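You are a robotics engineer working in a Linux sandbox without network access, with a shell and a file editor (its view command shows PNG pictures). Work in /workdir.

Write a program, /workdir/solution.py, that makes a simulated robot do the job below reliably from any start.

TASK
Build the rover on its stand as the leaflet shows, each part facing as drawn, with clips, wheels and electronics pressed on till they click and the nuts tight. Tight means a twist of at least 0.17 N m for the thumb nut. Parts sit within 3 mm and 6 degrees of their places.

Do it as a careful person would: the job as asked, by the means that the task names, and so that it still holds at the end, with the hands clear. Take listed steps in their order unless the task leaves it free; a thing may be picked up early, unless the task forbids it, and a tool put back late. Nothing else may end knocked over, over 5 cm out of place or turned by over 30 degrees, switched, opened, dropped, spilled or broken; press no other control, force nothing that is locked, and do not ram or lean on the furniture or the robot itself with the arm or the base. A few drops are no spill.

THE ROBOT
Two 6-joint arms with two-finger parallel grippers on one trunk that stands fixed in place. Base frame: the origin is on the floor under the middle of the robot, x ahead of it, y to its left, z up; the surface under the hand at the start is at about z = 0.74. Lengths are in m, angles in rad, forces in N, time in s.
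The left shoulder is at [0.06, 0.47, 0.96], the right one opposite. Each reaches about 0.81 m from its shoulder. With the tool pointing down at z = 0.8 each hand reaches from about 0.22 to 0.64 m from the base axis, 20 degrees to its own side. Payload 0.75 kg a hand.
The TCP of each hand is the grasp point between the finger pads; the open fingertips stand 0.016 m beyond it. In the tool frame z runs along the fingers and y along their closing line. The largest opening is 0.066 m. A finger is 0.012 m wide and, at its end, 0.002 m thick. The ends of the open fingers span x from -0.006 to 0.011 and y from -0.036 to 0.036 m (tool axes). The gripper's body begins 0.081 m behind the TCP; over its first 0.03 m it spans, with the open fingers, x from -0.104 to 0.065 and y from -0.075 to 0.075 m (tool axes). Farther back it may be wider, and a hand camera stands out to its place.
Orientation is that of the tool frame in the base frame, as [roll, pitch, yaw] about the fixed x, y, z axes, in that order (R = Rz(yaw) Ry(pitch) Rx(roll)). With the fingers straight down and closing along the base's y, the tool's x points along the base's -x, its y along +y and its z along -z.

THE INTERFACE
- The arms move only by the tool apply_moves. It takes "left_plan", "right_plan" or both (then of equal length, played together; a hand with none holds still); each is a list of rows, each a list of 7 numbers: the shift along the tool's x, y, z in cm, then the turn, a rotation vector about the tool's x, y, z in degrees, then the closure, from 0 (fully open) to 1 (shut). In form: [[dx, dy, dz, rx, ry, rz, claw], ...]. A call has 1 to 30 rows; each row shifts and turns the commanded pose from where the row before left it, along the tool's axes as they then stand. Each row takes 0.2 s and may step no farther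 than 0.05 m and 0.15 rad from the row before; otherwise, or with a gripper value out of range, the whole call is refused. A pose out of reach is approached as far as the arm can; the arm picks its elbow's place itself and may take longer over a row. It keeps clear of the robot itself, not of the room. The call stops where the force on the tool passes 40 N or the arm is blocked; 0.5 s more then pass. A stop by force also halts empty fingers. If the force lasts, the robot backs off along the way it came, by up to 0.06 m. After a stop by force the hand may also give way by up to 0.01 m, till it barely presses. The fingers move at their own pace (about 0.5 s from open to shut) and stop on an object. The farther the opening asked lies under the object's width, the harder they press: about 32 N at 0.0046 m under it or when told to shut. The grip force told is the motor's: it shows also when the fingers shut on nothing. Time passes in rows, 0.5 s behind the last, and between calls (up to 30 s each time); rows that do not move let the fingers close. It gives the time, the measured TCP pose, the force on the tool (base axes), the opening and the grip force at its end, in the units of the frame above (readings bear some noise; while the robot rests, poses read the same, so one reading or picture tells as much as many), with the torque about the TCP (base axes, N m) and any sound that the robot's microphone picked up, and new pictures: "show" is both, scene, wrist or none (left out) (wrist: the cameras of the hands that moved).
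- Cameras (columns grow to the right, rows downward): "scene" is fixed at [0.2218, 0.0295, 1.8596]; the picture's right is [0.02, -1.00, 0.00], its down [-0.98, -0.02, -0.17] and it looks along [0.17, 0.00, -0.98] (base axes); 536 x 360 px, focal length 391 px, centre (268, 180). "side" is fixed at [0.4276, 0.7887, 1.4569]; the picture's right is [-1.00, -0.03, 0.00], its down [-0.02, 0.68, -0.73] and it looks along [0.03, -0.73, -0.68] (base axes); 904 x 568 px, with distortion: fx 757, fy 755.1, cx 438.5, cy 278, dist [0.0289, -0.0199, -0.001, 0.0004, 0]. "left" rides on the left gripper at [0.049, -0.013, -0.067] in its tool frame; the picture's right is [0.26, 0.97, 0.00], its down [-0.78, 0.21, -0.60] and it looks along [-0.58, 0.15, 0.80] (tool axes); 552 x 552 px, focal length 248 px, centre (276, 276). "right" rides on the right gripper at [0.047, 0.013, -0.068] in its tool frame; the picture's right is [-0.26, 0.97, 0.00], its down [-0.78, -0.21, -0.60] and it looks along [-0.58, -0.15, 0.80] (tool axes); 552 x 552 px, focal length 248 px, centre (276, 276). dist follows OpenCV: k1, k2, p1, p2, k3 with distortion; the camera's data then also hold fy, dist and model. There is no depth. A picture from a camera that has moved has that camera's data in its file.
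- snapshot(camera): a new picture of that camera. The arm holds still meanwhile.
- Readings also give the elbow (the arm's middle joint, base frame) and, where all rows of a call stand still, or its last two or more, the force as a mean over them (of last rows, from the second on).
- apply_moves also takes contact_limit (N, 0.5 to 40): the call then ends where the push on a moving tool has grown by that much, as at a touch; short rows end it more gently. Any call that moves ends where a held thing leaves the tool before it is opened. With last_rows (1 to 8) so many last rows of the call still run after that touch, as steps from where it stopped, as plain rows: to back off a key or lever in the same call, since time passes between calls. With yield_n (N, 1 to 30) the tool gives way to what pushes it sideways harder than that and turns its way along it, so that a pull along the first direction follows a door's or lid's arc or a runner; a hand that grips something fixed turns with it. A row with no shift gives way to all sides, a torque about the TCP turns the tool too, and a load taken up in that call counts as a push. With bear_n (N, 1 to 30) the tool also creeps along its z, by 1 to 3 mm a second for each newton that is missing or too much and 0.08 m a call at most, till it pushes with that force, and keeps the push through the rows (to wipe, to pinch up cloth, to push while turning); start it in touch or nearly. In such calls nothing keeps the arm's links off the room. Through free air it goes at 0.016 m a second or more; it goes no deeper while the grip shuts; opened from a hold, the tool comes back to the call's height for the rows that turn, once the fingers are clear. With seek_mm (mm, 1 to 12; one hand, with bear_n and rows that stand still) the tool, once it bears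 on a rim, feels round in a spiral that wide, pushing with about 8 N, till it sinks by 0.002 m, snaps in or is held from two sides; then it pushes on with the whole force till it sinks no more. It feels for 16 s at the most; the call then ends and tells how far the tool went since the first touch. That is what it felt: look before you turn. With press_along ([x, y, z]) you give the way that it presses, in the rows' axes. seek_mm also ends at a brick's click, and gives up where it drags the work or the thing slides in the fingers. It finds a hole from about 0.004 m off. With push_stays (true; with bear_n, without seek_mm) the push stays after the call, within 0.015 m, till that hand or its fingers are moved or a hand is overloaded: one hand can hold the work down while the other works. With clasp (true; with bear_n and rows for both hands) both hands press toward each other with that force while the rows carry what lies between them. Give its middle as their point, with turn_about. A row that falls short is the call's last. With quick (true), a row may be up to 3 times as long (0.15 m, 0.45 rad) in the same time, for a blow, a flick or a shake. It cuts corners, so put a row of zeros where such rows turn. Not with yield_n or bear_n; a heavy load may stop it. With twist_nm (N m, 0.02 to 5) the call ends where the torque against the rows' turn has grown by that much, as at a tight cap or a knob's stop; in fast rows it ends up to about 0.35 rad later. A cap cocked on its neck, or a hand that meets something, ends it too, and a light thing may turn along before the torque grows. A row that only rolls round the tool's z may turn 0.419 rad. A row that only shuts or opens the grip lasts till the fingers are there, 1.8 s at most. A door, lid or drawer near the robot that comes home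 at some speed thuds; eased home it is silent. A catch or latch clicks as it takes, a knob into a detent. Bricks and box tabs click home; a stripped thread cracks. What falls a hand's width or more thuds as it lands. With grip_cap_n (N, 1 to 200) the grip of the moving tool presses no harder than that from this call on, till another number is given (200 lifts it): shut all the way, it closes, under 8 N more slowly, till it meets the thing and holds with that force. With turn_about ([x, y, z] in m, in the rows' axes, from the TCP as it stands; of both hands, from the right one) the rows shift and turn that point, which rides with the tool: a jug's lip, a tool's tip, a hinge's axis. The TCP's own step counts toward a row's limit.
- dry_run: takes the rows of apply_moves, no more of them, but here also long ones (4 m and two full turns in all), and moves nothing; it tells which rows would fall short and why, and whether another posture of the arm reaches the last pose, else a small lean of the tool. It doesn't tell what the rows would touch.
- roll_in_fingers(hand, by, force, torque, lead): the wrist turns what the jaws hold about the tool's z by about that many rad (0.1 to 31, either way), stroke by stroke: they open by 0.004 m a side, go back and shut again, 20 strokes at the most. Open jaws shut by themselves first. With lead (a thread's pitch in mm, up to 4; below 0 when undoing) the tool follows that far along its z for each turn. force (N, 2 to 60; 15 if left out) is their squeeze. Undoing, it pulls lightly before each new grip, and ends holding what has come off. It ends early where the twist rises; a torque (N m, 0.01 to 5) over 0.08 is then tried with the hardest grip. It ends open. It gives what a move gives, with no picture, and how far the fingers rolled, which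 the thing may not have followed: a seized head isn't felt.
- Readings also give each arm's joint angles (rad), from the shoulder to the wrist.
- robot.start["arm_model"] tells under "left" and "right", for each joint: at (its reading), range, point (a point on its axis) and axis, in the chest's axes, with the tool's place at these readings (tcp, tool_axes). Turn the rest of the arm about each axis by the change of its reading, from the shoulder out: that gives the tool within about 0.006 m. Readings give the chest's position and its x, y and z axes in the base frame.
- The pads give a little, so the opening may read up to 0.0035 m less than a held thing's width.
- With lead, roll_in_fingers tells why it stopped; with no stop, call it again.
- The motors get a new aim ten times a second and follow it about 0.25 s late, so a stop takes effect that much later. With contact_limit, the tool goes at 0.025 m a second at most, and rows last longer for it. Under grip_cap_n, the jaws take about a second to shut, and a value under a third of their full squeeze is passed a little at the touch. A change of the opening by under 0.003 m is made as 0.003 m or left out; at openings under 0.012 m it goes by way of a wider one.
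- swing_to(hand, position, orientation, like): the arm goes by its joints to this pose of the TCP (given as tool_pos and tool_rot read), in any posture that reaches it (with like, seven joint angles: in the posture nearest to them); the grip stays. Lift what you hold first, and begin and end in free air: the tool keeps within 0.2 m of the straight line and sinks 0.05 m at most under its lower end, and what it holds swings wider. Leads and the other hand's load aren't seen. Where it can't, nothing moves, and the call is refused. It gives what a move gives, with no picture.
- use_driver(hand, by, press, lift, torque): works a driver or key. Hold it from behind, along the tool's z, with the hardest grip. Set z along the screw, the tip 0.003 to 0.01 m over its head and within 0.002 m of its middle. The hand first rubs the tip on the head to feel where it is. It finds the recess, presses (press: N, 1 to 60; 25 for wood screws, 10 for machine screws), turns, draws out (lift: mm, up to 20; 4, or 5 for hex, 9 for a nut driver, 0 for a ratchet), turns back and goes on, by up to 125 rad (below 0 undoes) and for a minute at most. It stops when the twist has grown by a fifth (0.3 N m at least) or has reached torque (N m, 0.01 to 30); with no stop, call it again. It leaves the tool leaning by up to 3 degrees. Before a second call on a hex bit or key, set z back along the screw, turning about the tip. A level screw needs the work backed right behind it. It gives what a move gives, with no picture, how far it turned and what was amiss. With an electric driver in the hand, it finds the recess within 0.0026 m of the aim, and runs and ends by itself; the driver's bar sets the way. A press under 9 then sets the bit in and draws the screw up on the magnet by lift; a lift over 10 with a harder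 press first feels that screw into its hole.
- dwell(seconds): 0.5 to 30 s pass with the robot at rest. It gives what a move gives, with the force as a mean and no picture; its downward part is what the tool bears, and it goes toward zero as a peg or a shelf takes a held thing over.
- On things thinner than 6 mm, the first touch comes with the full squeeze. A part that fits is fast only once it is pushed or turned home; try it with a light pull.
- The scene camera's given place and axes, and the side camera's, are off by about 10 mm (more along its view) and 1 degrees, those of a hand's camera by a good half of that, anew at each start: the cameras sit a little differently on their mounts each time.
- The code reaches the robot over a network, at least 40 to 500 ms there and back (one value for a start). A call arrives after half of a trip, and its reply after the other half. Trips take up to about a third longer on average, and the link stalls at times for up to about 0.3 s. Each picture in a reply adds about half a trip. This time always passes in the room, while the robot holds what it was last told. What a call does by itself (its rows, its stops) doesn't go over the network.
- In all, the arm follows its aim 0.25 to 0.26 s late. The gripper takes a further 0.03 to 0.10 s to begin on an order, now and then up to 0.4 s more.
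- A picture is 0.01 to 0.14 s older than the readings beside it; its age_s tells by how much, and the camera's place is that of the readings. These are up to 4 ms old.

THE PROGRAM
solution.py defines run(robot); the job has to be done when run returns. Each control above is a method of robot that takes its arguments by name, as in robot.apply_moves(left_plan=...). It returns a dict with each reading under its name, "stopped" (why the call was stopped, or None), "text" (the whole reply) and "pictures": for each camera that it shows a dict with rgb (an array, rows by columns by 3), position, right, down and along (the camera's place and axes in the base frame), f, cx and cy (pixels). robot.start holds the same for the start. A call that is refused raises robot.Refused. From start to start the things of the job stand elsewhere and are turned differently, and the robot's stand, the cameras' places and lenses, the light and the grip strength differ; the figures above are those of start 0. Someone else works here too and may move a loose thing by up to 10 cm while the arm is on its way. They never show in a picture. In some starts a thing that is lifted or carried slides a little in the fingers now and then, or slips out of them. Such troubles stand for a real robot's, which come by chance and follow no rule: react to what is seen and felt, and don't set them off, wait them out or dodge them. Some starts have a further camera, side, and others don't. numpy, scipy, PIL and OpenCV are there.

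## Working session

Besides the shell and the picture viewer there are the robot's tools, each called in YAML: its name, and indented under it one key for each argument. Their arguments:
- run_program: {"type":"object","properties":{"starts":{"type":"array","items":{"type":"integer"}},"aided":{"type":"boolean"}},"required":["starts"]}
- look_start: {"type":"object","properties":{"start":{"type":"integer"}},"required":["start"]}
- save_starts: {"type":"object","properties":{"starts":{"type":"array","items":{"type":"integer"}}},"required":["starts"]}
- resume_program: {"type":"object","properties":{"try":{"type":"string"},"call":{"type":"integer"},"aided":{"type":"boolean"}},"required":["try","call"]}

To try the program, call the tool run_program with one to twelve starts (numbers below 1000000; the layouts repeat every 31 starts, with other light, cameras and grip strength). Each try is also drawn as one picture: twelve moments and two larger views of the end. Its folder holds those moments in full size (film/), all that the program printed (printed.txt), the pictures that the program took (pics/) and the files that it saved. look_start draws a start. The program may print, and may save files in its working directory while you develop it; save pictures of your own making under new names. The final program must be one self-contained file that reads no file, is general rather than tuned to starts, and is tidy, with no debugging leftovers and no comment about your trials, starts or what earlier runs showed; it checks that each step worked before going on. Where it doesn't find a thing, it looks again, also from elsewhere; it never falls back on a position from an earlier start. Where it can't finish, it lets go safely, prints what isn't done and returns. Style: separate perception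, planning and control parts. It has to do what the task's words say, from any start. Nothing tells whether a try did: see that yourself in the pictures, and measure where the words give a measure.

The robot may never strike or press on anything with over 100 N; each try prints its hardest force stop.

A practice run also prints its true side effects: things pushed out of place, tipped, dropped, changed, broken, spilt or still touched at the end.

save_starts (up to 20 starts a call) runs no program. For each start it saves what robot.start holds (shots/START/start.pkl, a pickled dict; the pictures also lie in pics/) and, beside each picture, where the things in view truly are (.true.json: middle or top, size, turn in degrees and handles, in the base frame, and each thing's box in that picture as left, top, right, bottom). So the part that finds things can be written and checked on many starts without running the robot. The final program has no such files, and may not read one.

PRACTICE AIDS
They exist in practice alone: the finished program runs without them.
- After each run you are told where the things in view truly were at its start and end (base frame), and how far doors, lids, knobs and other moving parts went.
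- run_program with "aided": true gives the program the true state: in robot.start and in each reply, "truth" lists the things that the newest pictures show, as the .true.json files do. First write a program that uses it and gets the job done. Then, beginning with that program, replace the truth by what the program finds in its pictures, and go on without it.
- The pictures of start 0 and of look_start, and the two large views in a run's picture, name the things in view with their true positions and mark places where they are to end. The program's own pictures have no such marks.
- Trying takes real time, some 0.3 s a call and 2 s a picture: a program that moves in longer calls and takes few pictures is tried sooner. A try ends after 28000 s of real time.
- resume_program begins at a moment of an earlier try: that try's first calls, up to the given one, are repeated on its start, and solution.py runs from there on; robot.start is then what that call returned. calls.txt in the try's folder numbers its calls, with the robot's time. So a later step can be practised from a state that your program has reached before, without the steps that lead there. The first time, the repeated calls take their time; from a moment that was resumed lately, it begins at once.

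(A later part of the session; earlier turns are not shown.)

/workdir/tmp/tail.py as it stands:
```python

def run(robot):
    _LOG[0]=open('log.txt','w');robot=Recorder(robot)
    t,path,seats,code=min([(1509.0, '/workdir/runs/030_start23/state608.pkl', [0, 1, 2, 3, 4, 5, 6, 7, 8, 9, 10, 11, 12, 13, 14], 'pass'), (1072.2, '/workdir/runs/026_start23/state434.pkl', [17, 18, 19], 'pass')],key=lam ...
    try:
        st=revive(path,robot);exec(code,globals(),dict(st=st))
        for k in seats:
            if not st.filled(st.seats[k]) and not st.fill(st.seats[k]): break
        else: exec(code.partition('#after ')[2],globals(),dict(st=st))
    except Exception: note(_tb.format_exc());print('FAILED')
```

```bash
cd /workdir && cat src/d_map.py src/e_finder.py
```

```text
# ======================================================================================
# Perception: the map of the table, and the arms' calibration against it
# ======================================================================================

def soften(information, covariance):
    """Information that is left when a further error is added."""
    return np.linalg.solve(np.eye(6) + information @ covariance, information)


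class Calibration:
    """What parts one arm's readings from the truth: joint offsets, bending under weight and the camera's mount."""

    SPREAD = np.r_[np.array([1.2, 1.2, 1.2, 2, 2, 3.5]) * DEG, 1e-6, 0.0015, 0.003, 0.01, 0.015, 1e-6,
                   [7] * 3, [0.7 * DEG] * 3]
    LOCAL_SPREAD = np.array([1.2, 1.2, 1.5, 3, 3, 4]) / 1000

    def __init__(self, chain, mount):
        self.chain, self.first_mount = chain, mount
        self.values, self.prior = np.zeros(18), np.diag(self.SPREAD ** -2)
        self.local, self.local_doubt, self.locality = np.zeros(6), np.diag(self.LOCAL_SPREAD ** 2), np.zeros(6)

    def nearness(self, q):
        """How much the local offsets, which come from the last pictures, still say about a posture."""
        return np.exp(-(((q - self.locality) / [0.5, 0.5, 0.5, 1.2, 1.0, 2.0]) ** 2).sum(-1, keepdims=True))

    def error(self, q, local=True):
        return self.values[:6] + self.values[6:12] * self.chain.links(q)[2] + local * self.nearness(q) * self.local

    def true(self, reading):
        return reading + self.error(reading)

    def reading(self, q):
        return q - self.error(q - self.values[:6])

    def mount(self):
        return twist(self.values[12:], FINGERTIP) @ self.first_mount

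    def camera(self, reading):
        return self.chain.tool(self.true(reading)) @ self.mount()

    def slopes(self, readings, points):
        """How points that ride with the camera move and turn with each value."""
        origins, axes, torque, T = self.chain.links(readings + self.error(readings, local=False))
        joints = carried_along(points[:, None], origins, axes)
        tool_axes, tip = T[:, :3, :3].transpose(0, 2, 1), T[:, :3, :3] @ FINGERTIP + T[:, :3, 3]
        shifts = np.concatenate([tool_axes, 0 * tool_axes], -1)
        slopes = [joints, joints * torque[..., None], shifts, carried_along(points[:, None], tip[:, None], tool_axes)]
        return T @ self.mount(), np.concatenate(slopes, 1).transpose(0, 2, 1)

    def localise(self, reading, terms):
        """Updates the local offsets by the slopes, weights and misses of one picture's sightings."""
        kept = 0.93 * self.nearness(reading)
        information = np.linalg.inv(kept ** 2 * self.local_doubt + (1 - kept ** 2) * np.diag(self.LOCAL_SPREAD ** 2))
        pull = information @ (kept * self.local)
        for slope, weights, miss in terms:
            information, pull = information + slope.T @ weights @ slope, pull + slope.T @ weights @ miss
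        self.local_doubt, self.locality = np.linalg.inv(information), reading
        self.local = self.local_doubt @ pull

    def find_fingers(self, pictures):
        """Takes the camera's mount from where the open fingers show, against the background of several pictures."""
        view = copy.copy(pictures[0])
        view.levels, view.hidden = np.mean([p.levels for p in pictures], 0).astype(np.uint16), 0 * view.hidden
        fingers, fits = Thing(finger_shape(OPENING), np.eye(4)), []
        for depth in (-12, -6, 0, 6, 12):
            view.T = self.first_mount
            for _, T in match_poses(view, fingers.shape, [pose(view.T[:3, 2] * depth)], 20, level=False):
                view.T = inv(T) @ self.first_mount
                fit = Fit([(view, fingers)], [Tie(view, 7, 0.6 * DEG)]).run(8)
                fits.append((fit.quality(fingers)[0], view.T, fit.information))
        quality, self.first_mount, information = max(fits, key=lambda entry: entry[0])
        note("fingers", round(quality, 2), self.first_mount[:3, 3])  #D
        L = lever(self.first_mount[:3, 3] - FINGERTIP)
        self.prior[12:, 12:] = soften(L.T @ information @ L, np.diag(np.repeat([0.3, 0.4 * DEG], 3) ** 2))


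class WristPicture(Picture):
    """A picture from a hand's camera, with the fingers left out."""

    def __init__(self, data, calibration, reading, opening, holding):
        super().__init__(data)
        self.calibration, self.reading, self.opening, self.holding = calibration, reading, opening, holding
        self.screen()

    def place(self):
        self.T = self.calibration.camera(self.reading)

    def screen(self):
        self.place()
        tool = inv(self.calibration.mount())
        joints = self.calibration.chain.links(self.calibration.true(self.reading))[0][1:4]
        limbs = [Thing(limb_shape(), pose(a, turn_onto(EZ, b - a))) for a, b in zip(joints, joints[1:])]
        self.hidden = self.cover([Thing(finger_root_shape(self.opening), self.T @ tool), *limbs], 10)
        if self.holding:
            self.riders = [Thing(finger_shape(self.opening, 0.7), tool)]
        else:
            self.hidden |= self.cover([Thing(finger_shape(self.opening, 0.7), self.T @ tool)], 2)


class Part(Thing):
    """A thing of a known kind. seat: where it sits on the rover; levels: poses that tell its height and lean there."""

    def __init__(self, kind, T, seat=None, levels=None):
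        super().__init__(kind.shape, T)
        self.kind, self.body, self.seat, self.levels = kind, kind.body, seat, levels
        self.absences, self.fast, self.turned = 0, False, 0.0

    def middle(self):
        return apply(self.T, self.shape.centre)

    def loose(self):
        return self.kind in KIT and self.seat is None

    def solid(self):
        return Thing(self.body, self.T, self)


class Load(Part):
    """A part in a hand. Its poses are in the tool's frame; the anchor is where it was when last it moved there."""

    def __init__(self, kind, T, grip, width):
        """grip: the tool's pose in the part's frame with the pinched faces flat between the fingers."""
        super().__init__(kind, T)
        self.anchor, self.pinch, self.across, self.width = self.T, apply(grip, PAD), grip[:3, 1], width

    def settle(self, picture, others):
        """Takes its pose from a picture in which the fingers have just shut on it where it lay."""
        tool = picture.T @ inv(picture.calibration.mount())
        centred = pose((0, -apply(self.T, self.pinch)[1], 0)) @ self.T
        results = []
        for T in (centred, spin(self.squaring(), PAD) @ centred):
            thing = Thing(self.shape, tool @ T)
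            ties = [Tie(thing, (1.5, 1.5, 0.4), np.array([1, 1, 4]) * DEG, at=pose(apply(tool, PAD)))]
            results.append((Fit([(picture, thing)], ties, others).run(8, 500).quality(thing)[0], inv(tool) @ thing.T))
        quality, T = max(results, key=lambda entry: entry[0])
        note("settle", round(quality, 2), gap(self.T, T) * [1, 1, 1, 57, 57, 57], "pinch at", apply(T, self.pinch))  #D
        self.T = self.anchor = T

    def squaring(self):
        """The turn by which the fingers bring the pinched faces flat against themselves."""
        return rotvec(turn_onto(self.T[:3, :3] @ self.across, EY))

    def follow(self, picture, others):
        """Takes its pose from a picture, allowing for a slip. Returns how well the picture bears it out."""
        tool = picture.T @ inv(picture.calibration.mount())

        def fit(T, shift, turn, reach):
            thing = Thing(self.shape, tool @ T)
            ties = [Tie(thing, shift, np.array(turn) * DEG, at=tool @ pose(PAD))]
            return Fit([(picture, thing)], ties, others).run(reach, 500).quality(thing)[0], inv(tool) @ thing.T

        firm = fit(self.anchor, 0.3, 0.4, 3)
        slipped = fit(self.anchor, (3, 0.5, 3), (1.5, 8, 1.5), 10)
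        if max(firm[0], slipped[0]) < 0.4:
            tries = [pose(shift) @ spin(angle * DEG * EY, PAD) @ self.anchor
                     for angle in (-24, -12, 0, 12, 24) for shift in (0 * EZ, 5 * EZ)]
            slipped = max([slipped] + [fit(T, (4, 0.5, 4), (2, 8, 2), 12) for T in tries], key=lambda entry: entry[0])
        quality, self.T = firm
        before, after = (picture.project(apply(tool @ T, self.shape.points)) for T in (self.anchor, slipped[1]))
        moved = np.linalg.norm(after - before, axis=1)[picture.shows(before)]
        if slipped[0] > max(firm[0] + 0.04, 0.3) and (not len(moved) or moved.mean() > 1.6):
            quality, self.T = slipped
            note("SLIP", gap(self.anchor, self.T) * [1, 1, 1, 57, 57, 57], round(firm[0], 2), round(quality, 2), moved.mean())  #D
            self.anchor = self.T
        note("load", self.kind.name, round(quality, 2), gap(self.anchor, self.T) * [1, 1, 1, 57, 57, 57], "free", gap(self.anchor, slipped[1]) * [1, 1, 1, 57, 57, 57], round(slipped[0], 2))  #D
        picture.riders.append(Thing(self.body, inv(picture.calibration.mount()) @ self.T))
        return quality


class Sighting:
    """Where one picture shows a part, relative to the camera."""

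    def __init__(self, outline, part):
        picture = outline.picture
        self.calibration, self.reading, self.part = picture.calibration, picture.reading, part
        self.seen, information = outline.evidence()
        ray = inv(self.seen)[:3, 3] - part.shape.centre
        extent = np.ptp(picture.project(outline.points()), axis=0).mean() + 1
        floor = np.diag(np.repeat([0.2 + 0.001 * norm(ray), 0.2 * DEG + 0.3 / extent], 3) ** 2)
        floor[:3, :3] += np.outer(ray, ray) * (0.5 / extent) ** 2
        if part.kind.axle is not None:
            floor[3:, 3:] += 1e4 * np.outer(part.kind.axle, part.kind.axle)
        self.information = soften(information, floor)

    def repeated_by(self, picture, within=0.15):
        return picture.calibration is self.calibration and np.abs(picture.reading - self.reading).max() < within


class World:
    """What stands where, as far as the pictures have told."""

    def __init__(self, calibrations):
        self.calibrations, self.sightings = calibrations, []
        self.parts, self.clutter, self.table = [], [Thing(trunk_shape(), np.eye(4))], np.zeros((0, 3))

    def of(self, kind):
        return [part for part in self.parts if part.kind is kind]

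    def add(self, part):
        """Enters a part that was found. The table reaches at least that far, and a cradle under it will stay."""
        self.parts.append(part)
        self.table = np.vstack([self.table, part.middle()])
        if part.kind.cradle and abs(part.T[2, 3] - part.kind.perches[0][2, 3]) < 2.5:
            heading = rot(np.arctan2(part.T[1, 0], part.T[0, 0]) * EZ)
            self.clutter.append(Thing(part.kind.cradle, pose((*part.T[:2, 3], TABLE_Z), heading)))

    def remove(self, part):
        self.parts.remove(part)

    def moved(self, part, T):
        """Gives a part a new pose; its earlier sightings stay with the old one."""
        ghost = copy.copy(part)
        for sighting in self.sightings:
            sighting.part = ghost if sighting.part is part else sighting.part
        part.T, part.absences = T, 0

    def obstacles(self, without=None, clutter=True):
        return [part.solid() for part in self.parts if part is not without] + self.clutter * clutter

    def register(self, picture, reach=4, parts=None, slack=1.0):
        """Sets a picture's camera by the known parts in it, and notes where it shows them. Returns their qualities."""
        parts = [part for part in (self.parts if parts is None else parts)
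                 if picture.share_seen(part) > 0.15 and norm(part.middle() - picture.T[:3, 3]) < 12 * part.shape.radius + 200]
        stand_ins = [Thing(part.shape, part.T) for part in parts]
        ties = [Tie(picture, 2 * slack, 0.4 * DEG * slack)] + [Tie(thing, slack, slack * DEG) for thing in stand_ins]
        others = [part for part in self.parts if part not in parts]
        fit = Fit([(picture, thing) for thing in stand_ins], ties, others).run(reach, 400)
        qualities = {}
        for part, outline in zip(parts, fit.outlines):
            if outline.weight.sum() > 6:
                qualities[part] = outline.quality()
                if qualities[part] > 0.4:
                    self.sightings = [s for s in self.sightings if not (s.part is part and s.repeated_by(picture))]
                    self.sightings.append(Sighting(outline, part))
                    part.absences = 0
                elif qualities[part] < 0.2 and outline.weight.sum() > 15:
                    part.absences += 1
        return qualities

    def observe(self, picture, focus, thorough):
        """Corrects the arm's pose by a picture, going mainly by one part; if thorough, also the whole map."""
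        qualities = self.register(picture)
        if thorough:
            self.adjust(1)
        sightings = [sighting for sighting in self.sightings if sighting.reading is picture.reading]
        if qualities.get(focus, 0) <= 0.4:
            sightings += [sighting for sighting in self.sightings if sighting.part is focus and sighting.repeated_by(picture, 0.25)]
        doubt = np.diag(np.repeat([0.5, 0.5 * DEG], 3) ** 2)
        picture.calibration.localise(picture.reading, [
            (-slope[:, :6], weights if part is focus else soften(weights, doubt), miss)
            for part, slope, weights, miss in self.terms(sightings, 6.0)])
        picture.place()
        note("observe", " ".join(f"{'*' * (s.part is focus)}{s.part.kind.name[:5]}:{qualities.get(s.part, 0):.2f}({s.miss[0]:.1f},{s.miss[1]:.1f},{s.miss[2]:.1f})" for s in sightings), "low", [(p.kind.name[:5], round(q, 2)) for p, q in qualities.items() if q <= 0.4], "local", picture.calibration.local * 1000)  #D
        return qualities

    def adjust(self, rounds=3):
        """Finds the calibrations and the parts' poses that agree best with all sightings."""
        parts = list(dict.fromkeys(sighting.part for sighting in self.sightings))
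        first = 18 * len(self.calibrations)
        slots = {part: first + 6 * k + np.arange(6) for k, part in enumerate(parts)}
        for turn in range(rounds):
            leniency = 4.0 * 3 ** (rounds - 1 - turn)
            information, pull = np.zeros((first + 6 * len(parts),) * 2), np.zeros(first + 6 * len(parts))
            for number, calibration in enumerate(self.calibrations):
                own = 18 * number + np.arange(18)
                information[np.ix_(own, own)] += calibration.prior
                pull[own] -= calibration.prior @ calibration.values
                sightings = [sighting for sighting in self.sightings if sighting.calibration is calibration]
                for part, slope, weights, miss in self.terms(sightings, leniency):
                    index = np.r_[own, slots[part]]
                    information[np.ix_(index, index)] += slope.T @ weights @ slope
                    pull[index] -= slope.T @ weights @ miss
            for part, index in slots.items():
                weights, miss = self.lying(part, leniency)
                information[index, index] += weights + np.repeat([30.0, 0.3], 3) ** -2
                pull[index] += weights * miss
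            change = np.linalg.solve(information, pull)
            for number, calibration in enumerate(self.calibrations):
                calibration.values = calibration.values + change[18 * number:18 * number + 18]
            for part, index in slots.items():
                part.T = twist(change[index], part.T[:3, 3]) @ part.T

    @staticmethod
    def terms(sightings, leniency):
        """For each of some sightings by one arm: its part, and the slope, weights and size of its miss."""
        if not sightings:
            return
        cameras, slopes = sightings[0].calibration.slopes(np.array([s.reading for s in sightings]),
                                                          np.array([s.part.T[:3, 3] for s in sightings]))
        for sighting, camera, slope in zip(sightings, cameras, slopes):
            seen = camera @ sighting.seen
            T = sighting.part.T if sighting.part.kind.axle is None else sighting.part.kind.nearest(sighting.part.T, seen)
            axes = np.kron(np.eye(2), seen[:3, :3])
            miss, weights = gap(seen, T), axes @ sighting.information @ axes.T
            sighting.miss, sighting.chi = miss, miss @ weights @ miss  #D
            yield sighting.part, np.c_[-slope, np.eye(6)], weights / (1 + miss @ weights @ miss / leniency ** 2), miss

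    @staticmethod
    def lying(part, leniency):
        """Weights and misses of a part's height and lean, if it seems to lie flat."""
        miss = gap(part.T, part.kind.settled(part.T, part.levels))
        weights = np.array([0, 0, 0.3 ** -2, (0.2 * DEG) ** -2, (0.2 * DEG) ** -2, 0])
        if part.kind not in (STAND, LEAFLET):
            weights = weights / (1 + weights @ miss ** 2 / (1.5 * leniency) ** 2) ** 2
        return weights, miss


# ======================================================================================
# Perception: finding things
# ======================================================================================

def placed(T, x, y, yaw):
    return pose((x, y, 0), rot(yaw * EZ)) @ T


def find_fixture(picture, kind, xs, ys, yaws, others=()):
    """The quality and pose of the best place for a large, upright thing around the points of a grid."""
    found, lying = [], (kind.rests + kind.perches)[0]
    for x, y in itertools.product(xs, ys):
        poses = [placed(lying, x, y, yaw * DEG) for yaw in yaws]
        found += match_poses(picture, kind.shape, poses, 0.6 * (xs[1] - xs[0]), others)[:1]
    results = [(0.0, None)]
    for _, T in sorted(found, key=lambda entry: -entry[0])[:5]:
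        part = Part(kind, T)
        fit = Fit([(picture, part)], [Tie(part, (15, 15, 3), (DEG, DEG, 0.1))], others).run(6, 300)
        quality, length = fit.quality(part)
        results.append((quality * length / (length + 30), part.T))
    return max(results, key=lambda entry: entry[0])


def find_leaflet(picture):
    return find_fixture(picture, LEAFLET, (580, 700, 820), range(-240, 241, 120), range(-28, 29, 4))


def find_stand(picture, others):
    return find_fixture(picture, STAND, (380, 480, 580), range(-200, 201, 100), range(-120, -59, 6), others)


def blobs(picture, mask, height, least, most):
    """Places over the table of the patches of a mask whose area, in square mm, lies in a range."""
    _, _, stats, middles = cv2.connectedComponentsWithStats(mask.astype(np.uint8))
    spots = picture.on_level(middles[1:], TABLE_Z + height)
    rays = spots - picture.T[:3, 3]
    depth = rays @ picture.T[:3, 2]
    area = stats[1:, 4] * (depth / picture.f) ** 2 * depth / np.linalg.norm(rays, axis=1)
    return spots[(area > least) & (area < most) & (np.abs(spots[:, 0] - 520) < 340) & (np.abs(spots[:, 1]) < 720)]


def follow_up(picture, part, reach, others):
    """Finds a known part in a picture whose camera is only roughly known, and moves the camera to suit."""
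    poses = [spin(yaw * DEG * EZ, part.middle()) @ part.T for yaw in range(-9, 10, 3)]
    poses = [pose(unit(part.middle() - picture.T[:3, 3]) * depth) @ T for T in poses for depth in (-14, 0, 14)]
    first, results = picture.T, [(0.0, picture.T)]
    for _, T in match_poses(picture, part.shape, poses, reach, level=False)[:3]:
        picture.T = part.T @ inv(T) @ first
        fit = Fit([(picture, part)], [Tie(picture, 15, 4 * DEG)], others).run(10, 400)
        results.append((fit.quality(part)[0], picture.T))
    quality, picture.T = max(results, key=lambda entry: entry[0])
    return quality


def spoked_side(wheel, pictures):
    """Above 0 if the pictures show the wheel's dark cut-outs on its +x side and none on the other one."""
    a, votes = np.arange(48) * np.pi / 24, 0.0
    for picture, side in itertools.product(pictures, SIDES):
        ring = apply(wheel.T, along("x", 15.8 * np.cos(a), 15.8 * np.sin(a), 12.8 * side))
        to_eye, uv = picture.T[:3, 3] - ring.mean(0), picture.project(ring)
        facing = side * wheel.T[:3, 0] @ unit(to_eye)
        if facing > 0.2 and picture.shows(uv).all():
            colours = picture.sample(uv[None])[0]
            yellow = colours[:, :2].mean(1) - colours[:, 2]
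            ripple = abs(yellow @ np.exp(6j * a)) / (np.abs(yellow).sum() + 0.1)
            votes += side * facing / norm(to_eye) * (ripple - 0.12)
    note("spoked side", round(votes * 1000, 2))  #D
    return votes


class Finder:
    """Finds loose parts in a set of wrist pictures: patches of colour suggest places, models confirm them."""

    def __init__(self, world, pictures):
        self.world, self.pictures = world, pictures
        self.masks = {picture: self.classify(picture) for picture in pictures}

    @staticmethod
    def classify(picture):
        """A bit for each material that a pixel may show. Metal: all that stands out; hole: small, enclosed dark spots."""
        colours = picture.levels / picture.SCALE
        likely = likeness(colours) > 0.35
        level = np.clip(colours.min(-1) * 128, 0, 255).astype(np.uint8)
        around = cv2.medianBlur(level, 25).astype(np.float32)
        odd = (np.abs(level - around) > 0.11 * around + 2).astype(np.uint8)
        likely[..., MATERIAL["metal"]] = cv2.morphologyEx(odd, cv2.MORPH_CLOSE, np.ones((5, 5), np.uint8))
        grey, rims = colours.mean(-1), []
        for a in np.arange(12) * np.pi / 6:
            spoke = cv2.line(np.zeros((13, 13), np.uint8), (6, 6), (round(6 + 6 * np.cos(a)), round(6 + 6 * np.sin(a))), 1)
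            rims.append(cv2.dilate(grey, spoke))
        rim = np.min(rims, axis=0)
        likely[..., MATERIAL["hole"]] = (grey < 0.8 * rim) & (rim > 0.7)
        return (likely @ (1 << np.arange(len(MATERIALS)))).astype(np.uint16)

    def unexplained(self, picture, material):
        parts = [part for part in self.world.parts if material == "wood" or part.kind not in HOLDERS + [STAND]]
        free = (picture.hidden | picture.cover(parts, 2)) == 0
        return free & (self.masks[picture] >> MATERIAL[material] & 1 > 0)

    def seeds(self, kind):
        """Places where several pictures show a patch that could be of this kind, the likeliest first."""
        seeds = []
        for material, least, most, height in kind.clues:
            spots = np.vstack([blobs(picture, self.unexplained(picture, material), height, least, most)
                               for picture in self.pictures])
            radius, worth = (7, 2) if material == "hole" else (8 + 0.4 * kind.shape.radius, 1)
            while len(spots):
                near = np.linalg.norm(spots[:, None] - spots, axis=-1) < radius
                group = near[near.sum(1).argmax()]
                seeds.append((1 + worth * (int(group.sum()) - 1), np.median(spots[group], axis=0)))
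                spots = spots[~group]
        return sorted(seeds, key=lambda seed: -seed[0])

    def best_views(self, part, count):
        """The pictures that show a part largest and least hidden."""
        worth = []
        for picture in self.pictures:
            seen, eye = picture.share_seen(part), picture.T[:3, 3]
            if seen > 0.3:
                points = apply(part.T, part.shape.points[::len(part.shape.points) // 12])
                hits = cast([other for other in self.world.parts if other is not part], eye, unit(points - eye))[0]
                seen *= (hits > np.linalg.norm(points - eye, axis=1)).mean()
                worth.append((seen ** 2 / norm(part.middle() - eye), picture))
        worth.sort(key=lambda entry: -entry[0])
        return [picture for value, picture in worth[:count] if value > 0.25 * worth[0][0]]

    def examine(self, kind, spot):
        """The quality and the part that best explain a place."""
        views = self.best_views(Part(kind, placed(kind.stances()[0], *spot[:2], 0)), 5)
        poses = [placed(T, *spot[:2], 0) for T in kind.stances()]
        guesses = []
        for picture in views[:2]:
            ranked = match_poses(picture, kind.shape, poses, 8 + 0.22 * kind.shape.radius, self.world.parts)
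            for _, T in distinct(kind, ranked, 4):
                part = Part(kind, T)
                fit = Fit([(view, part) for view in views[:3]], [self.tie(part)], self.world.parts)
                fit.run(12 if kind is DECK else 5, 130)
                guesses.append((self.rating(fit, part), part.T))
        results = [(0.0, None)]
        for _, T in distinct(kind, sorted(guesses, key=lambda entry: -entry[0]), 3):
            part = Part(kind, T)
            fit = Fit([(view, part) for view in views], [self.tie(part)], self.world.parts).run(3, 400)
            results.append((self.rating(fit, part), part))
        note("examine", kind.name, spot, len(views), np.array([r[0] for r in results[1:]]))  #D
        quality, part = max(results, key=lambda entry: entry[0])
        if part and kind is WHEEL and spoked_side(part, self.best_views(part, 8)) < 0:
            part.T = part.T @ spin(np.pi * EZ)
        return quality, part

    @staticmethod
    def tie(part):
        if part.kind is DECK:
            return Tie(part, (5, 5, 6), (5 * DEG, 5 * DEG, 0.1))
        return Tie(part, (4, 4, 2 if part.kind is SPACER else 0.7), (0.7 * DEG, 0.7 * DEG, 0.15))

    @staticmethod
    def rating(fit, part):
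        quality, length = fit.quality(part)
        return quality * length / (length + 40)

    def find(self, kind, count):
        """Adds up to so many parts of a kind to the map."""
        found, seeds = [], self.seeds(kind)
        for support, spot in seeds[:count + (2 if kind in HOLDERS else int(300 / (kind.shape.radius ** 0.5 * 5)))]:
            sure = [entry for entry in found if entry[0] > 0.5]
            if len(sure) >= count and (kind not in (BATTERY, BOARD) or support < 0.5 * sure[0][1]):
                break
            if any(norm((part.middle() - spot)[:2]) < 0.8 * kind.shape.radius for _, _, part in found):
                continue
            quality, part = self.examine(kind, spot)
            if quality > 0.4:
                found.append((quality, support, part))
        added = []
        for quality, _, part in sorted(found, key=lambda entry: -entry[0]):
            if len(added) < count and Room(self.world.obstacles(clutter=False)).around(part.solid()) > -3:
                note("found", kind.name, round(quality, 2), part.middle())  #D
                added.append(part)
                self.world.add(part)
        return added

    def tighten(self, parts=None, reach=4):
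        """Lets all pictures correct the map and the calibrations."""
        self.world.sightings = [s for s in self.world.sightings if not any(s.reading is p.reading for p in self.pictures)]
        for picture in self.pictures:
            picture.place()
            self.world.register(picture, reach, parts, reach / 3)
        self.world.adjust()
        for picture in self.pictures:
            picture.place()


def distinct(kind, ranked, count):
    """The first few ranked poses that differ from each other."""
    chosen = []
    for score, T in ranked:
        misses = [gap(kind.nearest(T, other), other) for _, other in chosen]
        if all(norm(miss[:3]) > 4 or norm(miss[3:]) > 25 * DEG for miss in misses):
            chosen.append((score, T))
        if len(chosen) == count:
            break
    return chosen
```

```bash
cd /workdir && cat src/f_planning.py src/f_transfer.py
```

```text
# ======================================================================================
# Planning: room around the hand, routes and viewpoints
# ======================================================================================

FAR = 30.0


def clearance(a, b):
    """The least distance between two things (below 0 if they overlap), or FAR if it is more."""
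    to_a = inv(a.T) @ b.T
    spheres = a.shape.distances(apply(to_a, b.shape.centres)) - b.shape.radii
    near_a, near_b = (spheres < FAR).any(1), (spheres < FAR).any(0)
    if not near_a.any():
        return FAR
    least = FAR
    for shape, chosen, points in ((a.shape, near_a, apply(to_a, b.shape.probes)),
                                  (b.shape, near_b, apply(inv(to_a), a.shape.probes))):
        centres, radii = shape.centres[chosen], shape.radii[chosen, None]
        low, high = np.maximum((centres - radii).min(0), shape.low), np.minimum((centres + radii).max(0), shape.high)
        points = points[((points > low - least) & (points < high + least)).all(1)]
        if len(points):
            least = min(least, float(shape.distances(points, chosen).min()))
    return least


class Room:
    """Tells how much room moving things have among obstacles."""

    def __init__(self, obstacles):
        self.obstacles = obstacles
        corners = [apply(thing.T, thing.shape.corners) for thing in obstacles]
        self.low, self.high = np.array([c.min(0) for c in corners]), np.array([c.max(0) for c in corners])

    def around(self, thing, enough=-np.inf):
        """The least distance to an obstacle; the search ends early once it is under enough."""
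        corners = apply(thing.T, thing.shape.corners)
        apart = np.maximum(self.low - corners.max(0), corners.min(0) - self.high).max(1)
        least = FAR
        for number in np.argsort(apart):
            if apart[number] >= least or least < enough:
                break
            least = min(least, clearance(thing, self.obstacles[number]))
        return least

    def within(self, thing, distance):
        """The obstacles that are nearer than a distance, and how near."""
        corners = apply(thing.T, thing.shape.corners)
        apart = np.maximum(self.low - corners.max(0), corners.min(0) - self.high).max(1)
        pairs = [(self.obstacles[k], clearance(thing, self.obstacles[k])) for k in np.flatnonzero(apart < distance)]
        return [(obstacle, room) for obstacle, room in pairs if room < distance]


def height_over_table(thing):
    return float((thing.shape.corners @ thing.T[2, :3]).min() + thing.T[2, 3] - TABLE_Z)


def straight(chain, T, shift, step=8.0):
    """Postures that move the tool from a pose along a line, as nearly as the joints allow."""
    shares = np.linspace(0, 1, max(2, int(np.ceil(norm(shift) / step)) + 1))
    poses = np.repeat(T[None], len(shares), 0)
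    poses[:, :3, 3] += shares[:, None] * shift
    q = chain.solve(poses)
    q[:, [3, 5]] = np.unwrap(q[:, [3, 5]], axis=0)
    return np.clip(q, chain.LOW + 1e-6, chain.HIGH - 1e-6)


def sweep(start, end, step=20.0):
    """Postures on the way from one to another, about a step apart at the hand."""
    length = np.abs(end - start) @ [600, 600, 500, 150, 250, 110]
    return start + (end - start) * np.linspace(0, 1, int(length / step) + 2)[:, None]


class Router:
    """Finds free ways for a hand and what it holds. Bodies are things placed in the tool's frame."""

    RISES = (0, 45, 90, 150, 230)

    def __init__(self, chain, bodies, room):
        self.chain, self.bodies, self.room = chain, bodies, room

    def margin(self, postures, enough):
        least = FAR
        for T in self.chain.tool(np.array(postures)):
            for body in self.bodies:
                moved = Thing(body.shape, T @ body.T)
                least = min(least, height_over_table(moved), self.room.around(moved, enough))
            if least < enough:
                break
        return least

    def exits(self, q):
        """Ways up from a posture that come no nearer to anything than is safe."""
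        T, needed, ways = self.chain.tool(q), min(self.margin([q], -5) - 1.5, 5), []
        for rise in self.RISES:
            way = np.vstack([q, straight(self.chain, T, rise * EZ, 15)[1:]]) if rise else q[None]
            if rise and (np.abs(np.diff(way, axis=0)).max() > 0.6 or self.margin(way[len(ways[-1]):], needed) < needed):
                break
            ways.append(way)
        return ways

    def route(self, start, end):
        """Legs from one posture to another, or None."""
        pairs = sorted(itertools.product(self.exits(start), self.exits(end)), key=lambda pair: len(pair[0]) + len(pair[1]))
        for wanted, folded in itertools.product((22, 9), (False, True)):
            for up, down in pairs:
                stops = [up[-1], down[-1]]
                if folded:
                    stops[1:1] = [np.r_[q[0], -0.55, 1.9, q[3:]] for q in stops]
                if self.margin(stops, wanted) < wanted:
                    continue
                if all(self.margin(sweep(a, b), wanted) >= wanted for a, b in zip(stops, stops[1:])):
                    return [leg for leg in [up, *zip(stops, stops[1:]), down[::-1]] if len(leg) > 1]
        return None


def search_pattern(way, span):
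    """Offsets across a direction at which to feel for a seat, in widening rings, and turns for a part with a wide span."""
    R, turn = turn_onto(EZ, way), 1.6 / span if span > 40 else 0.0
    offsets = [R @ [radius * np.cos(a), radius * np.sin(a), 0] for radius, count in ((0, 1), (0.9, 6), (1.8, 9))
               for a in np.arange(count) * 2 * np.pi / count]
    centred = [(offsets[0], share * turn) for share in ((0, 0, 1, -1) if turn else (0, 0))]
    return centred + list(zip(offsets[1:], itertools.cycle((0, turn / 2, -turn / 2))))


def viewpoints(chain, mount, target, distance, direction, near, roll=None):
    """Postures, the best first, in which the camera has a point in the clear part of its picture."""
    aim = mount[:3, :3] @ unit([0, -0.38, 1])
    leans = [rot(lean * DEG * np.array([np.cos(a), np.sin(a), 0])) for lean in (0, 10, 20, 30, 42, 55)
             for a in np.arange(12 if lean else 1) * np.pi / 6]
    rolls = turns(2, np.arange(18) * np.pi / 9) @ turn_onto(aim, EZ)
    R = (turn_onto(EZ, direction) @ np.array(leans)[:, None] @ rolls).reshape(-1, 3, 3)
    poses = np.repeat(np.eye(4)[None], len(R), 0)
    poses[:, :3, :3], poses[:, :3, 3] = R, target - R @ (aim * distance + mount[:3, 3])
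    q = chain.solve(poses)
    cost = chain.strain(q) + 2.5 * np.arccos(np.clip(R @ aim @ unit(direction), -1, 1))
    cost += 0.1 * np.abs(q - near).sum(1) if roll is None else 0.6 * np.abs(q[:, 5] - roll)
    return [q[k] for k in np.argsort(cost) if np.isfinite(cost[k])]


# ======================================================================================
# Planning: grasps, and chains of transfers that bring a part to its seat
# ======================================================================================

STROKE_STEP = 8 * DEG


class Grasp:
    """One way to pinch a kind of part; T is the tool's pose in the part's frame."""

    def __init__(self, T, width, cost):
        self.T, self.width, self.cost = T, width, cost
        self.opening = min(OPENING, round(width + 11))


@functools.lru_cache(maxsize=None)
def grasps_of(kind):
    grasps, itself = [], Thing(kind.body, np.eye(4))
    for (middle, axis, width, cost), sign, step in itertools.product(kind.pinches, SIDES, range(72)):
        y, z = sign * axis, rot(step * 5 * DEG * axis) @ np.roll(axis, 1)
        R = np.c_[np.cross(y, z), y, z]
        grasp = Grasp(pose(middle - R @ PAD, R), width, cost)
        if kind is WHEEL and z[2] > -0.6 or kind.axle is EZ and sign < 0:
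            continue
        if (clearance(Thing(gripper_shape("left", grasp.opening), grasp.T), itself) > 0.6
                and clearance(Thing(gripper_shape("left", round(width)), grasp.T), itself) > -0.8):
            grasps.append(grasp)
    return grasps


class Stop:
    """A pose in which a part is taken up or put down: on the table, or in a seat on a host at a known pose.

    becomes: the stop into which a part sinks when it is let go here.
    """

    def __init__(self, T, seat=None, twists=(0,), becomes=None):
        self.T, self.seat, self.twists, self.becomes = T if seat is None else T @ seat.T, seat, twists, becomes or self
        self.way = -EZ if seat is None else T[:3, :3] @ seat.way
        self.out = -self.way * (25 if seat is None else seat.depth + 5)

    def poses(self, kind):
        """The part's poses that will do here, and their costs. Closing fingers may twist a loose part a little."""
        poses = [spin(angle * EZ, apply(self.T, kind.shape.centre)) @ self.T @ kind.symmetries for angle in self.twists]
        return np.vstack(poses), np.repeat(np.abs(self.twists) * 15, len(kind.symmetries))


def parking_spots(kind, obstacles, table, shoulders):
    """Roomy places on the table: some that both arms reach, and some that suit each one."""
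    cell, corner = 5.0, np.array([150.0, -750.0])
    free = np.zeros((300, 150), np.uint8)

    def paint(points, value):
        cv2.fillConvexPoly(free, cv2.convexHull(np.rint((points[:, :2] - corner) / cell).astype(np.int32)), value)

    paint(table, 1)
    inside = cv2.distanceTransform(free, cv2.DIST_L2, 5) * cell
    free[:] = 1
    for thing in obstacles:
        paint(apply(thing.T, thing.shape.corners), 0)
    room = np.minimum(cv2.distanceTransform(free, cv2.DIST_L2, 5) * cell, np.where(inside > 0, inside + 25, 0))
    spots = np.moveaxis(np.mgrid[:300, :150][::-1], 0, -1) * cell + corner
    reach = np.linalg.norm(spots[..., None, :] - np.array(shoulders)[:, :2], axis=-1)
    least = np.sort(kind.shape.high - kind.shape.low)[1] / 2 + 8
    worth = np.where(room > least, np.minimum(room - kind.shape.radius, 35), -np.inf)
    chosen = []
    for awkward, count in ((reach.max(-1) - 540, 4), (np.abs(reach[..., 0] - 430) - 60, 3), (np.abs(reach[..., 1] - 430) - 60, 3)):
        score = worth - 0.4 * np.maximum(awkward, 0) - 0.02 * np.abs(spots[..., 1])
        for _ in range(count):
            best = np.unravel_index(score.argmax(), score.shape)
            if np.isfinite(score[best]):
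                chosen.append(spots[best])
                score = np.where(np.linalg.norm(spots - spots[best], axis=-1) < 45, -np.inf, score)
    return chosen


def parking_stops(kind, spots):
    stops = []
    for spot, (number, rest) in itertools.product(spots, enumerate(kind.rests)):
        for T in kind.headings(rest, 18):
            stops.append(Stop(placed(T, *spot, 0)))
            if number in kind.leans:
                stops.append(Stop(kind.grounded(stops[-1].T @ spin(kind.leans[number], kind.shape.centre)), becomes=stops[-1]))
    return stops


class Visit:
    """A hand at a stop: with which grasp, in which tool pose, and which loose parts are in its way."""

    def __init__(self, stop, arm, grasp, T, blockers):
        self.stop, self.arm, self.grasp, self.T, self.blockers = stop, arm, grasp, T, blockers

    def space(self, kind):
        """What the hand and the part take up there."""
        return [Thing(gripper_shape(self.arm.hand, self.grasp.opening), self.T), Thing(kind.body, self.stop.T)]


class Transfers:
    """Searches for the cheapest chain of transfers, testing for collisions only what seems worth it.

    Stops come in the order: start, parking stops, goals. A hold is an arm with a grasp.
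    """

    TRANSFER, BLOCKER, UNTESTED = 3.0, 7.0, 0.3

    def __init__(self, kind, holds, start, parking, goals, room, keep_out):
        self.kind, self.holds, self.room, self.keep_out = kind, holds, room, keep_out
        self.stops, self.goals = [start] + parking + goals, len(goals)
        self.becomes = np.array([self.stops.index(stop.becomes) for stop in self.stops])
        self.grips = np.array([grasp.T for _, grasp in holds])
        self.cost = [self.estimate(stop) + self.UNTESTED for stop in self.stops]
        self.edges, self.tested, self.fits = np.array([cost.min(0) for cost in self.cost]), {}, {}
        self.prices = np.array([grasp.cost for _, grasp in holds]) + self.TRANSFER

    def estimate(self, stop):
        """The cost of each symmetry and hold at a stop, as far as reach and the table decide it."""
        poses, extra = stop.poses(self.kind)
        tools = poses[:, None] @ self.grips
        cost = np.full(tools.shape[:2], np.inf, np.float32)
        for arm in {arm for arm, _ in self.holds}:
            chosen = (tools[..., 2, 2] < -0.4) & (np.abs(tools[..., 2, 1]) < 0.3) & [a is arm for a, _ in self.holds]
            T = tools[chosen]
            raised = T.copy()
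            raised[:, :3, 3] += stop.out + 8 * EZ
            q, above = arm.chain.solve(T), arm.chain.solve(raised)
            bulk = np.vstack([solid.corners for solid in gripper_shape(arm.hand, 30).solids[4:]])
            height = (T[:, 2, :3] @ bulk.T).min(1, initial=np.inf) + T[:, 2, 3] - TABLE_Z
            sight = unit(PAD - arm.calibration.mount()[:3, 3])
            own = (arm.chain.strain(q) + arm.chain.strain(above) / 2 + 1.5 * (1 + T[:, 2, 2]) + 10 * T[:, 2, 1] ** 2
                   + (0.2 if stop.seat is None else 0.6) * (1 - (T[:, 2, :3] @ sight) ** 2))
            cost[chosen] = np.where((height > 6) & (np.abs(q - above).max(1) < 0.8), own, np.inf)
        return cost + extra[:, None]

    def toll(self, things, least, room):
        """The cost of tight room around things, and the loose parts that touch them."""
        cost, blockers = 0.0, set()
        for thing in things:
            for obstacle, distance in room.within(thing, 8):
                if distance >= least:
                    cost = max(cost, 1.5 * ((8 - distance) / 8) ** 2)
                elif obstacle.part is not None and obstacle.part.loose():
                    blockers.add(obstacle.part)
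                else:
                    return np.inf, set()
        return cost + self.BLOCKER * len(blockers), blockers

    def test(self, number, symmetry, hold):
        stop, (arm, grasp) = self.stops[number], self.holds[hold]
        if number not in self.fits:
            parked = [Thing(self.kind.body, stop.T)] if 0 < number < len(self.stops) - self.goals else []
            self.fits[number] = self.toll(parked, 5, self.room)
            self.cost[number] += self.fits[number][0] + self.toll(parked, 8, self.keep_out)[0]
            self.edges[number] = self.cost[number].min(0)
            return
        T, shape = stop.poses(self.kind)[0][symmetry] @ grasp.T, gripper_shape(arm.hand, grasp.opening)
        height = height_over_table(Thing(shape, T))
        cost, blockers = np.inf, set()
        if height > 0.7:
            cost, blockers = self.toll([Thing(shape, pose(rise * EZ) @ T) for rise in (0, 18, 45)], 1.0, self.room)
        self.cost[number][symmetry, hold] += cost + 0.3 * max(0.0, 3 - height) - self.UNTESTED
        self.edges[number, hold] = self.cost[number][:, hold].min()
        self.tested[number, symmetry, hold] = Visit(stop, arm, grasp, T, blockers | self.fits[number][1])

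    def cheapest(self, in_hand, fewest):
        """The cost and the stop and hold of each visit of the best chain by the costs known so far."""
        reached, rounds, best = np.r_[0, np.full(len(self.stops) - 1, np.inf)], [], (np.inf, [])
        for count in range(1, 5):
            taking = reached[:, None] + self.edges[self.becomes]
            if in_hand and count == 1:
                taking[0] = np.r_[0, np.full(len(self.holds) - 1, np.inf)]
            origin = taking.argmin(0)
            putting = taking.min(0) + self.prices + self.edges
            rounds.append((origin, putting.argmin(1)))
            reached = putting.min(1)
            stop = len(self.stops) - self.goals + reached[-self.goals:].argmin()
            if count >= fewest and reached[stop] < best[0]:
                best = (reached[stop], [])
                for origins, holds in rounds[::-1]:
                    hold = holds[stop]
                    best[1][:0] = [(self.becomes[origins[hold]], hold), (stop, hold)]
                    stop = origins[hold]
            reached[0] = reached[-self.goals:] = np.inf
            if reached.min() + self.TRANSFER > best[0]:
                break
        return best

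    def search(self, in_hand=False, fewest=1):
        """The cost and the visits of the best chain. in_hand: the first hold has the part already."""
        for _ in range(2500):
            cost, chain = self.cheapest(in_hand, fewest)
            keys = [(stop, self.cost[stop][:, hold].argmin(), hold) for stop, hold in chain[in_hand:]]
            open_keys = [key for key in keys if key not in self.tested]
            if not open_keys:
                return cost, [self.tested[key] for key in keys]
            for key in open_keys:
                self.test(*key)
        return np.inf, []


def grasp_cost(arms, part, obstacles):
    """How hard it is to take a part up, and put it down again, among these obstacles."""
    holds, stop, room = [(arm, grasp) for arm in arms for grasp in grasps_of(part.kind)], Stop(part.T), Room(obstacles)
    return Transfers(part.kind, holds, stop, [], [stop], room, room).search()[0]


def plan_transfers(world, arms, part, goals, holder=None, aside=False, keep_out=()):
    """The visits that bring a part to one of the goals. holder: the arm that has it; aside: by way of the table."""
    holds = [(arm, grasp) for arm in arms for grasp in grasps_of(part.kind)]
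    if holder:
        holds.insert(0, (holder, Grasp(inv(part.T), part.width, 0)))
    obstacles, stand = world.obstacles(part), world.of(STAND)[0]
    keep_out = [Thing(rover_shadow(True), stand.T), *keep_out]
    start = Stop(np.eye(4) if holder else part.T, None, (0,) if part.kind.axle is not None else np.arange(-2, 3) * 7 * DEG)
    rooms = Room(obstacles), Room(keep_out)
    cost, visits = (np.inf, []) if aside else Transfers(part.kind, holds, start, [], goals, *rooms).search(bool(holder))
    if cost > 2 * Transfers.TRANSFER + 1:
        shoulders = [arm.chain.shoulder for arm in arms]
        spots = parking_spots(part.kind, obstacles + keep_out, world.table, shoulders)
        search = Transfers(part.kind, holds, start, parking_stops(part.kind, spots), goals, *rooms)
        cost, visits = search.search(bool(holder), 1 + aside)
        if cost > 3 * Transfers.TRANSFER + 10:
            fixed = [thing for thing in obstacles if thing.part is None or not thing.part.loose()]
            spots += parking_spots(part.kind, fixed + keep_out, world.table, shoulders)[:4]
            search = Transfers(part.kind, holds, start, parking_stops(part.kind, spots), goals, *rooms)
            cost, visits = search.search(bool(holder), 1 + aside)
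    note("plan", part.kind.name, round(float(cost), 1), *[f"| {v.arm.hand[0]} w{v.grasp.width:.0f} {v.stop.T[:3, 3].round()} tilt {angle_between(v.T[:3, 2], -EZ) / DEG:.0f} {[b.kind.name for b in v.blockers] or ''}" for v in visits])  #D
    return cost, visits


def plan_stroke(world, arms, nut):
    """The arm and its tool's poses, a step of turning apart and in the nut's frame, for the best stroke to screw it on."""
    room, best = Room(world.obstacles(nut)), (np.inf, None, None)
    for arm, grasp in itertools.product(arms, grasps_of(NUT)):
        if grasp.T[2, 2] > -0.45:
            continue
        tools = np.array([spin(-k * STROKE_STEP * EZ) @ pose(EZ) @ grasp.T for k in range(70)])
        q = arm.chain.solve(nut.T @ tools)
        strain = np.maximum(arm.chain.strain(q), arm.chain.strain(arm.chain.solve(pose(30 * EZ) @ nut.T @ tools)))

        @functools.lru_cache(maxsize=None)
        def clear(k, opening, rise):
            return room.around(Thing(gripper_shape(arm.hand, opening), pose(rise * EZ) @ nut.T @ tools[k]), 2) >= 2

        windows = [(5 / (j - i) ** 0.7 + strain[i:j + 1].mean() + 0.2 * strain[i:j + 1].max() + 1 + grasp.T[2, 2], i, j)
                   for i in range(45) for j in range(i + 4, i + 26) if np.abs(np.diff(q[i:j + 1], axis=0)).max() < 0.4]
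        for cost, i, j in sorted(windows):
            if cost >= best[0]:
                break
            if all(clear(k % 45, 24, -1) and clear(k % 45, 32, 9) for k in range(i, j + 1)) and clear(i, 32, -1):
                best = (cost, arm, tools[i:j + 1])
    note("stroke", round(best[0], 2), best[1] and (best[1].hand, len(best[2]), round(angle_between(best[2][0][:3, 2], -EZ) / DEG)))  #D
    return best[1:]
```

```bash
cd /workdir && cat res.py dev/head.py build.sh dev/t_meas.py tmp/lg.sh; tmp/lg.sh 032 2>/dev/null | tail -42 | cut -c1-220; ls runs/032_start23
```

```text
#!/usr/bin/env python3
# res.py RUN:CALL:SEATS[:code] ... : dev build that resumes from saved states (picked by sim time); SEATS = slice or list
import sys,glob,os,re
cases=[]
for a in sys.argv[1:]:
    run,call,seats,*code=a.split(':',3);d=glob.glob('/workdir/runs/%03d_*'%int(run.split('_')[0])+(run.split('_')[1] if '_' in run else ''))[0]
    t=[float(l.split()[1]) for l in open(d+'/calls.txt') if l.split() and l.split()[0]==call][0]
    seats=[int(x) for x in seats.split(',')] if ',' in seats else list(range(int(seats)))
    cases.append((t,f'{d}/state{call}.pkl',seats,code[0] if code else 'pass'));print(os.path.basename(d),call,t)
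open('/workdir/tmp/tail.py','w').write(f'''
def run(robot):
    _LOG[0]=open('log.txt','w');robot=Recorder(robot)
    t,path,seats,code=min({cases!r},key=lambda c:abs(c[0]-robot.start['time_s']))
    try:
        st=revive(path,robot);exec(code,globals(),dict(st=st))
        for k in seats:
            if not st.filled(st.seats[k]) and not st.fill(st.seats[k]): break
        else: exec(code.partition('#after ')[2],globals(),dict(st=st))
    except Exception: note(_tb.format_exc());print('FAILED')
''')
os.system('cd /workdir && ./build.sh dev/t_meas.py tmp/tail.py')
import pickle as _pickle, os as _os, time as _time, sys as _sys, traceback as _tb
np.set_printoptions(precision=2,suppress=True,linewidth=220)
_LOG=[None];_CALLS=[0];_T0=_time.process_time();_SIM=[0]
def note(*a):
    s=f'[{_CALLS[0]} {_SIM[0]:.0f}s cpu{_time.process_time()-_T0:.0f}] '+' '.join(str(x) for x in a)
    if _LOG[0]: _LOG[0].write(s+'\n');_LOG[0].flush()
    else: print(s)
_MOVES=[]
def note_move(arm,q,way): _MOVES.append((_CALLS[0],arm.hand,q,way,arm.reading,arm.command,arm.force,arm.trim.copy()))
class Recorder:
    def __init__(s,robot):
        s.robot=robot;s.start=robot.start;s.Refused=robot.Refused;s.f=open('tape.pkl','wb');s.dump('start',{},robot.start)
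    def dump(s,name,k,r):
        r=dict(r)
        if name!='start' and r.get('pictures'): r['pictures']={c:{a:(cv2.imencode('.png',b)[1] if a=='rgb' else b) for a,b in p.items()} for c,p in r['pictures'].items()}
        _pickle.dump((_CALLS[0],name,k,r),s.f);s.f.flush()
    def __getattr__(s,name):
        def call(**k):
            _CALLS[0]+=1
            r=getattr(s.robot,name)(**k);_SIM[0]=r.get('time_s',_SIM[0]);s.dump(name,k,r);return r
        return call
def read_tape(path):
    out=[]
    with open(path,'rb') as f:
        while True:
            try: out.append(_pickle.load(f))
            except (EOFError,_pickle.UnpicklingError): return out
def unpack(r):
    r=dict(r)
    if r.get('pictures'): r['pictures']={c:{a:(cv2.imdecode(b,1) if a=='rgb' and b.ndim<3 else b) for a,b in p.items()} for c,p in r['pictures'].items()}
    return r
class Replay:
    class Refused(Exception): pass
    class End(BaseException): pass
    def __init__(s,path,at=None):
        s.tape=read_tape(path+'/tape.pkl');s.start=s.tape[0][3];s.k=0
        if at is not None: s.k=[t[0] for t in s.tape].index(at)
    def __getattr__(s,name):
        def call(**k):
            s.k+=1
            if s.k>=len(s.tape): raise s.End()
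            n,nm,kk,r=s.tape[s.k];_CALLS[0]=n;_SIM[0]=r.get('time_s',_SIM[0])
            assert nm==name,(n,nm,name)
            return unpack(r)
        return call
class _P(_pickle.Pickler):
    def persistent_id(s,o):
        if isinstance(o,(Recorder,Replay)): return ('robot',)
        if isinstance(o,Kind): return ('kind',o.name)
        if isinstance(o,type) and globals().get(o.__name__) is o and o.__module__==Kind.__module__: return ('class',o.__name__)
        if isinstance(o,Shape):
            for k in globals().values():
                if isinstance(k,Kind):
                    if k.shape is o: return ('shape',k.name)
                    if k.body is o: return ('body',k.name)
    def reducer_override(s,o):
        if type(o).__module__==Kind.__module__ and not isinstance(o,type) and hasattr(o,'__dict__') and globals().get(type(o).__name__) is type(o):
            import copyreg
            return copyreg._reconstructor,(type(o),object,None),o.__dict__
        return NotImplemented
def save_state(o,path):
    with open(path,'wb') as f: _P(f).dump((_CALLS[0],o))
def load_state(path,robot=None):
    kinds={k.name:k for k in globals().values() if isinstance(k,Kind)}
    class U(_pickle.Unpickler):
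        def persistent_load(s,p):
            return robot if p[0]=='robot' else globals()[p[1]] if p[0]=='class' else kinds[p[1]] if p[0]=='kind' else getattr(kinds[p[1]],p[0])
    n,o=U(open(path,'rb')).load();_CALLS[0]=n;return o
def note_look(st,arm,picture,focus):
    if not _LOG[0]: return
    _os.makedirs('looks',exist_ok=True)
    things=[Part(p.kind,p.T) for p in st.world.parts if picture.share_seen(p)>0.1 and norm(p.middle()-picture.T[:3,3])<350]
    if arm.held: things.append(Part(arm.held.kind,picture.T@inv(arm.calibration.mount())@arm.held.T))
    save_state((picture.T,picture.f,picture.centre,arm.hand,picture.opening,arm.calibration.mount(),things,arm.held is not None),f'looks/{_CALLS[0]}.pkl')
def checkpoint(st):
    if _LOG[0]: save_state(st,f'state{_CALLS[0]}.pkl');note('checkpoint',sum(st.filled(s) for s in st.seats))
def revive(path,robot):
    st=load_state(path,robot);st.__class__=Builder;old=getattr(st,'seats',[]);st.seats=[x for step in assembly_steps() for x in step]
    st.__dict__.setdefault('cleared',set())
    for p in st.world.parts+[s.part for s in st.world.sightings]:
        p.__dict__.setdefault('levels',None);p.__dict__.setdefault('absences',0);p.__dict__.setdefault('turned',0);p.__dict__.setdefault('fast',p.seat is not None)
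        if p.seat is not None and p.seat not in st.seats: p.seat=min([x for x in st.seats if x.kind is p.kind],key=lambda x:norm((x.T-p.seat.T)[:3,3]))
    for a in st.arms:
        c=a.calibration
        for k,v in dict(aim=a.reading,bias=np.zeros(3),sounds='').items(): a.__dict__.setdefault(k,v)
        if a.bias.ndim==1: a.bias=np.eye(4)
        if not hasattr(c,'local'): c.local,c.local_doubt,c.locality=np.zeros(6),np.diag(c.LOCAL_SPREAD**2),np.zeros(6)
    return st
#!/bin/bash
# build.sh TAIL  -> dev build ; build.sh -> final build
cd /workdir
if [ -n "$1" ]; then cat src/*.py dev/head.py "$@" > solution.py; else cat src/*.py | grep -v '  #D$' > solution.py; fi
python3 -c "import ast;ast.parse(open('solution.py').read())"
def measure(st,kinds=None):
    ch=st.world.of(CHASSIS)[0];pics=[]
    for arm in st.arms:
        side=np.sign(arm.chain.shoulder[1])
        for d,t in (((0,0,-1),(0,50*side,0)),((0.5,-0.6*side,-0.7),(0,40*side,0)),((0.9,0,-0.6),(0,50*side,0))):
            p=st.view(arm,ch.middle()+t,150,unit(d))
            if p: st.world.observe(p,ch,True);note_look(st,arm,p,ch);pics.append(p)
    for part in st.world.parts:
        if part.seat is None or (kinds and part.kind not in kinds): continue
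        host=st.world.of(part.seat.host)[0];nom=part.kind.nearest(host.T@part.seat.T,part.T)
        res=[]
        for yaw in (-6,0,6):
            t=Part(part.kind,spin(yaw*DEG*EZ,part.middle())@nom)
            f=Fit([(p,t) for p in pics],[Tie(t,3,5*DEG)],[o for o in st.world.parts if o is not part]).run(8,400)
            res.append((f.quality(t)[0],t.T))
        q,T=max(res,key=lambda e:e[0])
        note('MEASURE',part.kind.name,part.seat.T[:3,3],round(q,2),gap(inv(host.T)@nom,inv(host.T)@part.kind.nearest(T,nom))*[1,1,1,57,57,57])
#!/bin/bash
# lg.sh RUN [from] [to] : the log without perception chatter
f=$(ls -d /workdir/runs/$(printf %03d $1)_*${4:-}|head -1)/log.txt
grep -vE "\] (observe|load|opening|examine|found|stand view|fingers|spoked)" $f | awk -v a=${2:-0} -v b=${3:-99999} '{n=substr($1,2)+0; if($1!~/^\[[0-9]/ || (n>=a&&n<=b)) print}' | sed -E 's/ [0-9]+s cpu[0-9]+\]/]/; s/  +/ /g' | cut -c1-220
[406] plan upper deck 3.2 | r w44 [275. -64. 744.] tilt 5 | r w44 [428. -50. 830.] tilt 5 
[410] pinpoint upper deck 0.79 0.3
[414] at grasp [-0.37 -0.27 -0.31]
[415] settle 0.7 [ 0.14 -0.49 0.17 -0.02 0. 0.1 ] pinch at [ 3.2 -0.02 12.11]
[420] SLIP [ 1.53 0.02 -1. -0.17 4.2 0.06] 0.21 0.56 4.966620521121937
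[422] SLIP [-2.05 -0.36 0.53 1.09 -6.2 -0.08] 0.22 0.57 6.825308702449787
[427] before [ -0.58 1.43 -20.73] [ 0.17 -0.16 0.47]
[428] probe [0. 0. 0.] 0.0 [ -0.16 0.4 -15.7 ] [15.85 15.8 15.59 15.56] [0.91 1.03 2.61]
[429] advance [-0.27 -0.05 -6.82] [6.92 6.99 6.66 6.71] [0.66 0.97 2.79]
[430] advance [-0.4 -0.19 -0.6 ] [0.65 0.78 0.43 0.54] [0.57 1.04 4.14]
[431] seated [-0.41 -0.17 -0.52]
[434] RESULT upper deck [-0.27 -0.33 -0.01 0.02 -0. 0.16]
[434] checkpoint 13
calls.txt
film
film.png
log.txt
looks
pics
printed.txt
solution.py
state456.pkl
state475.pkl
state491.pkl
state506.pkl
state536.pkl
tape.pkl
```

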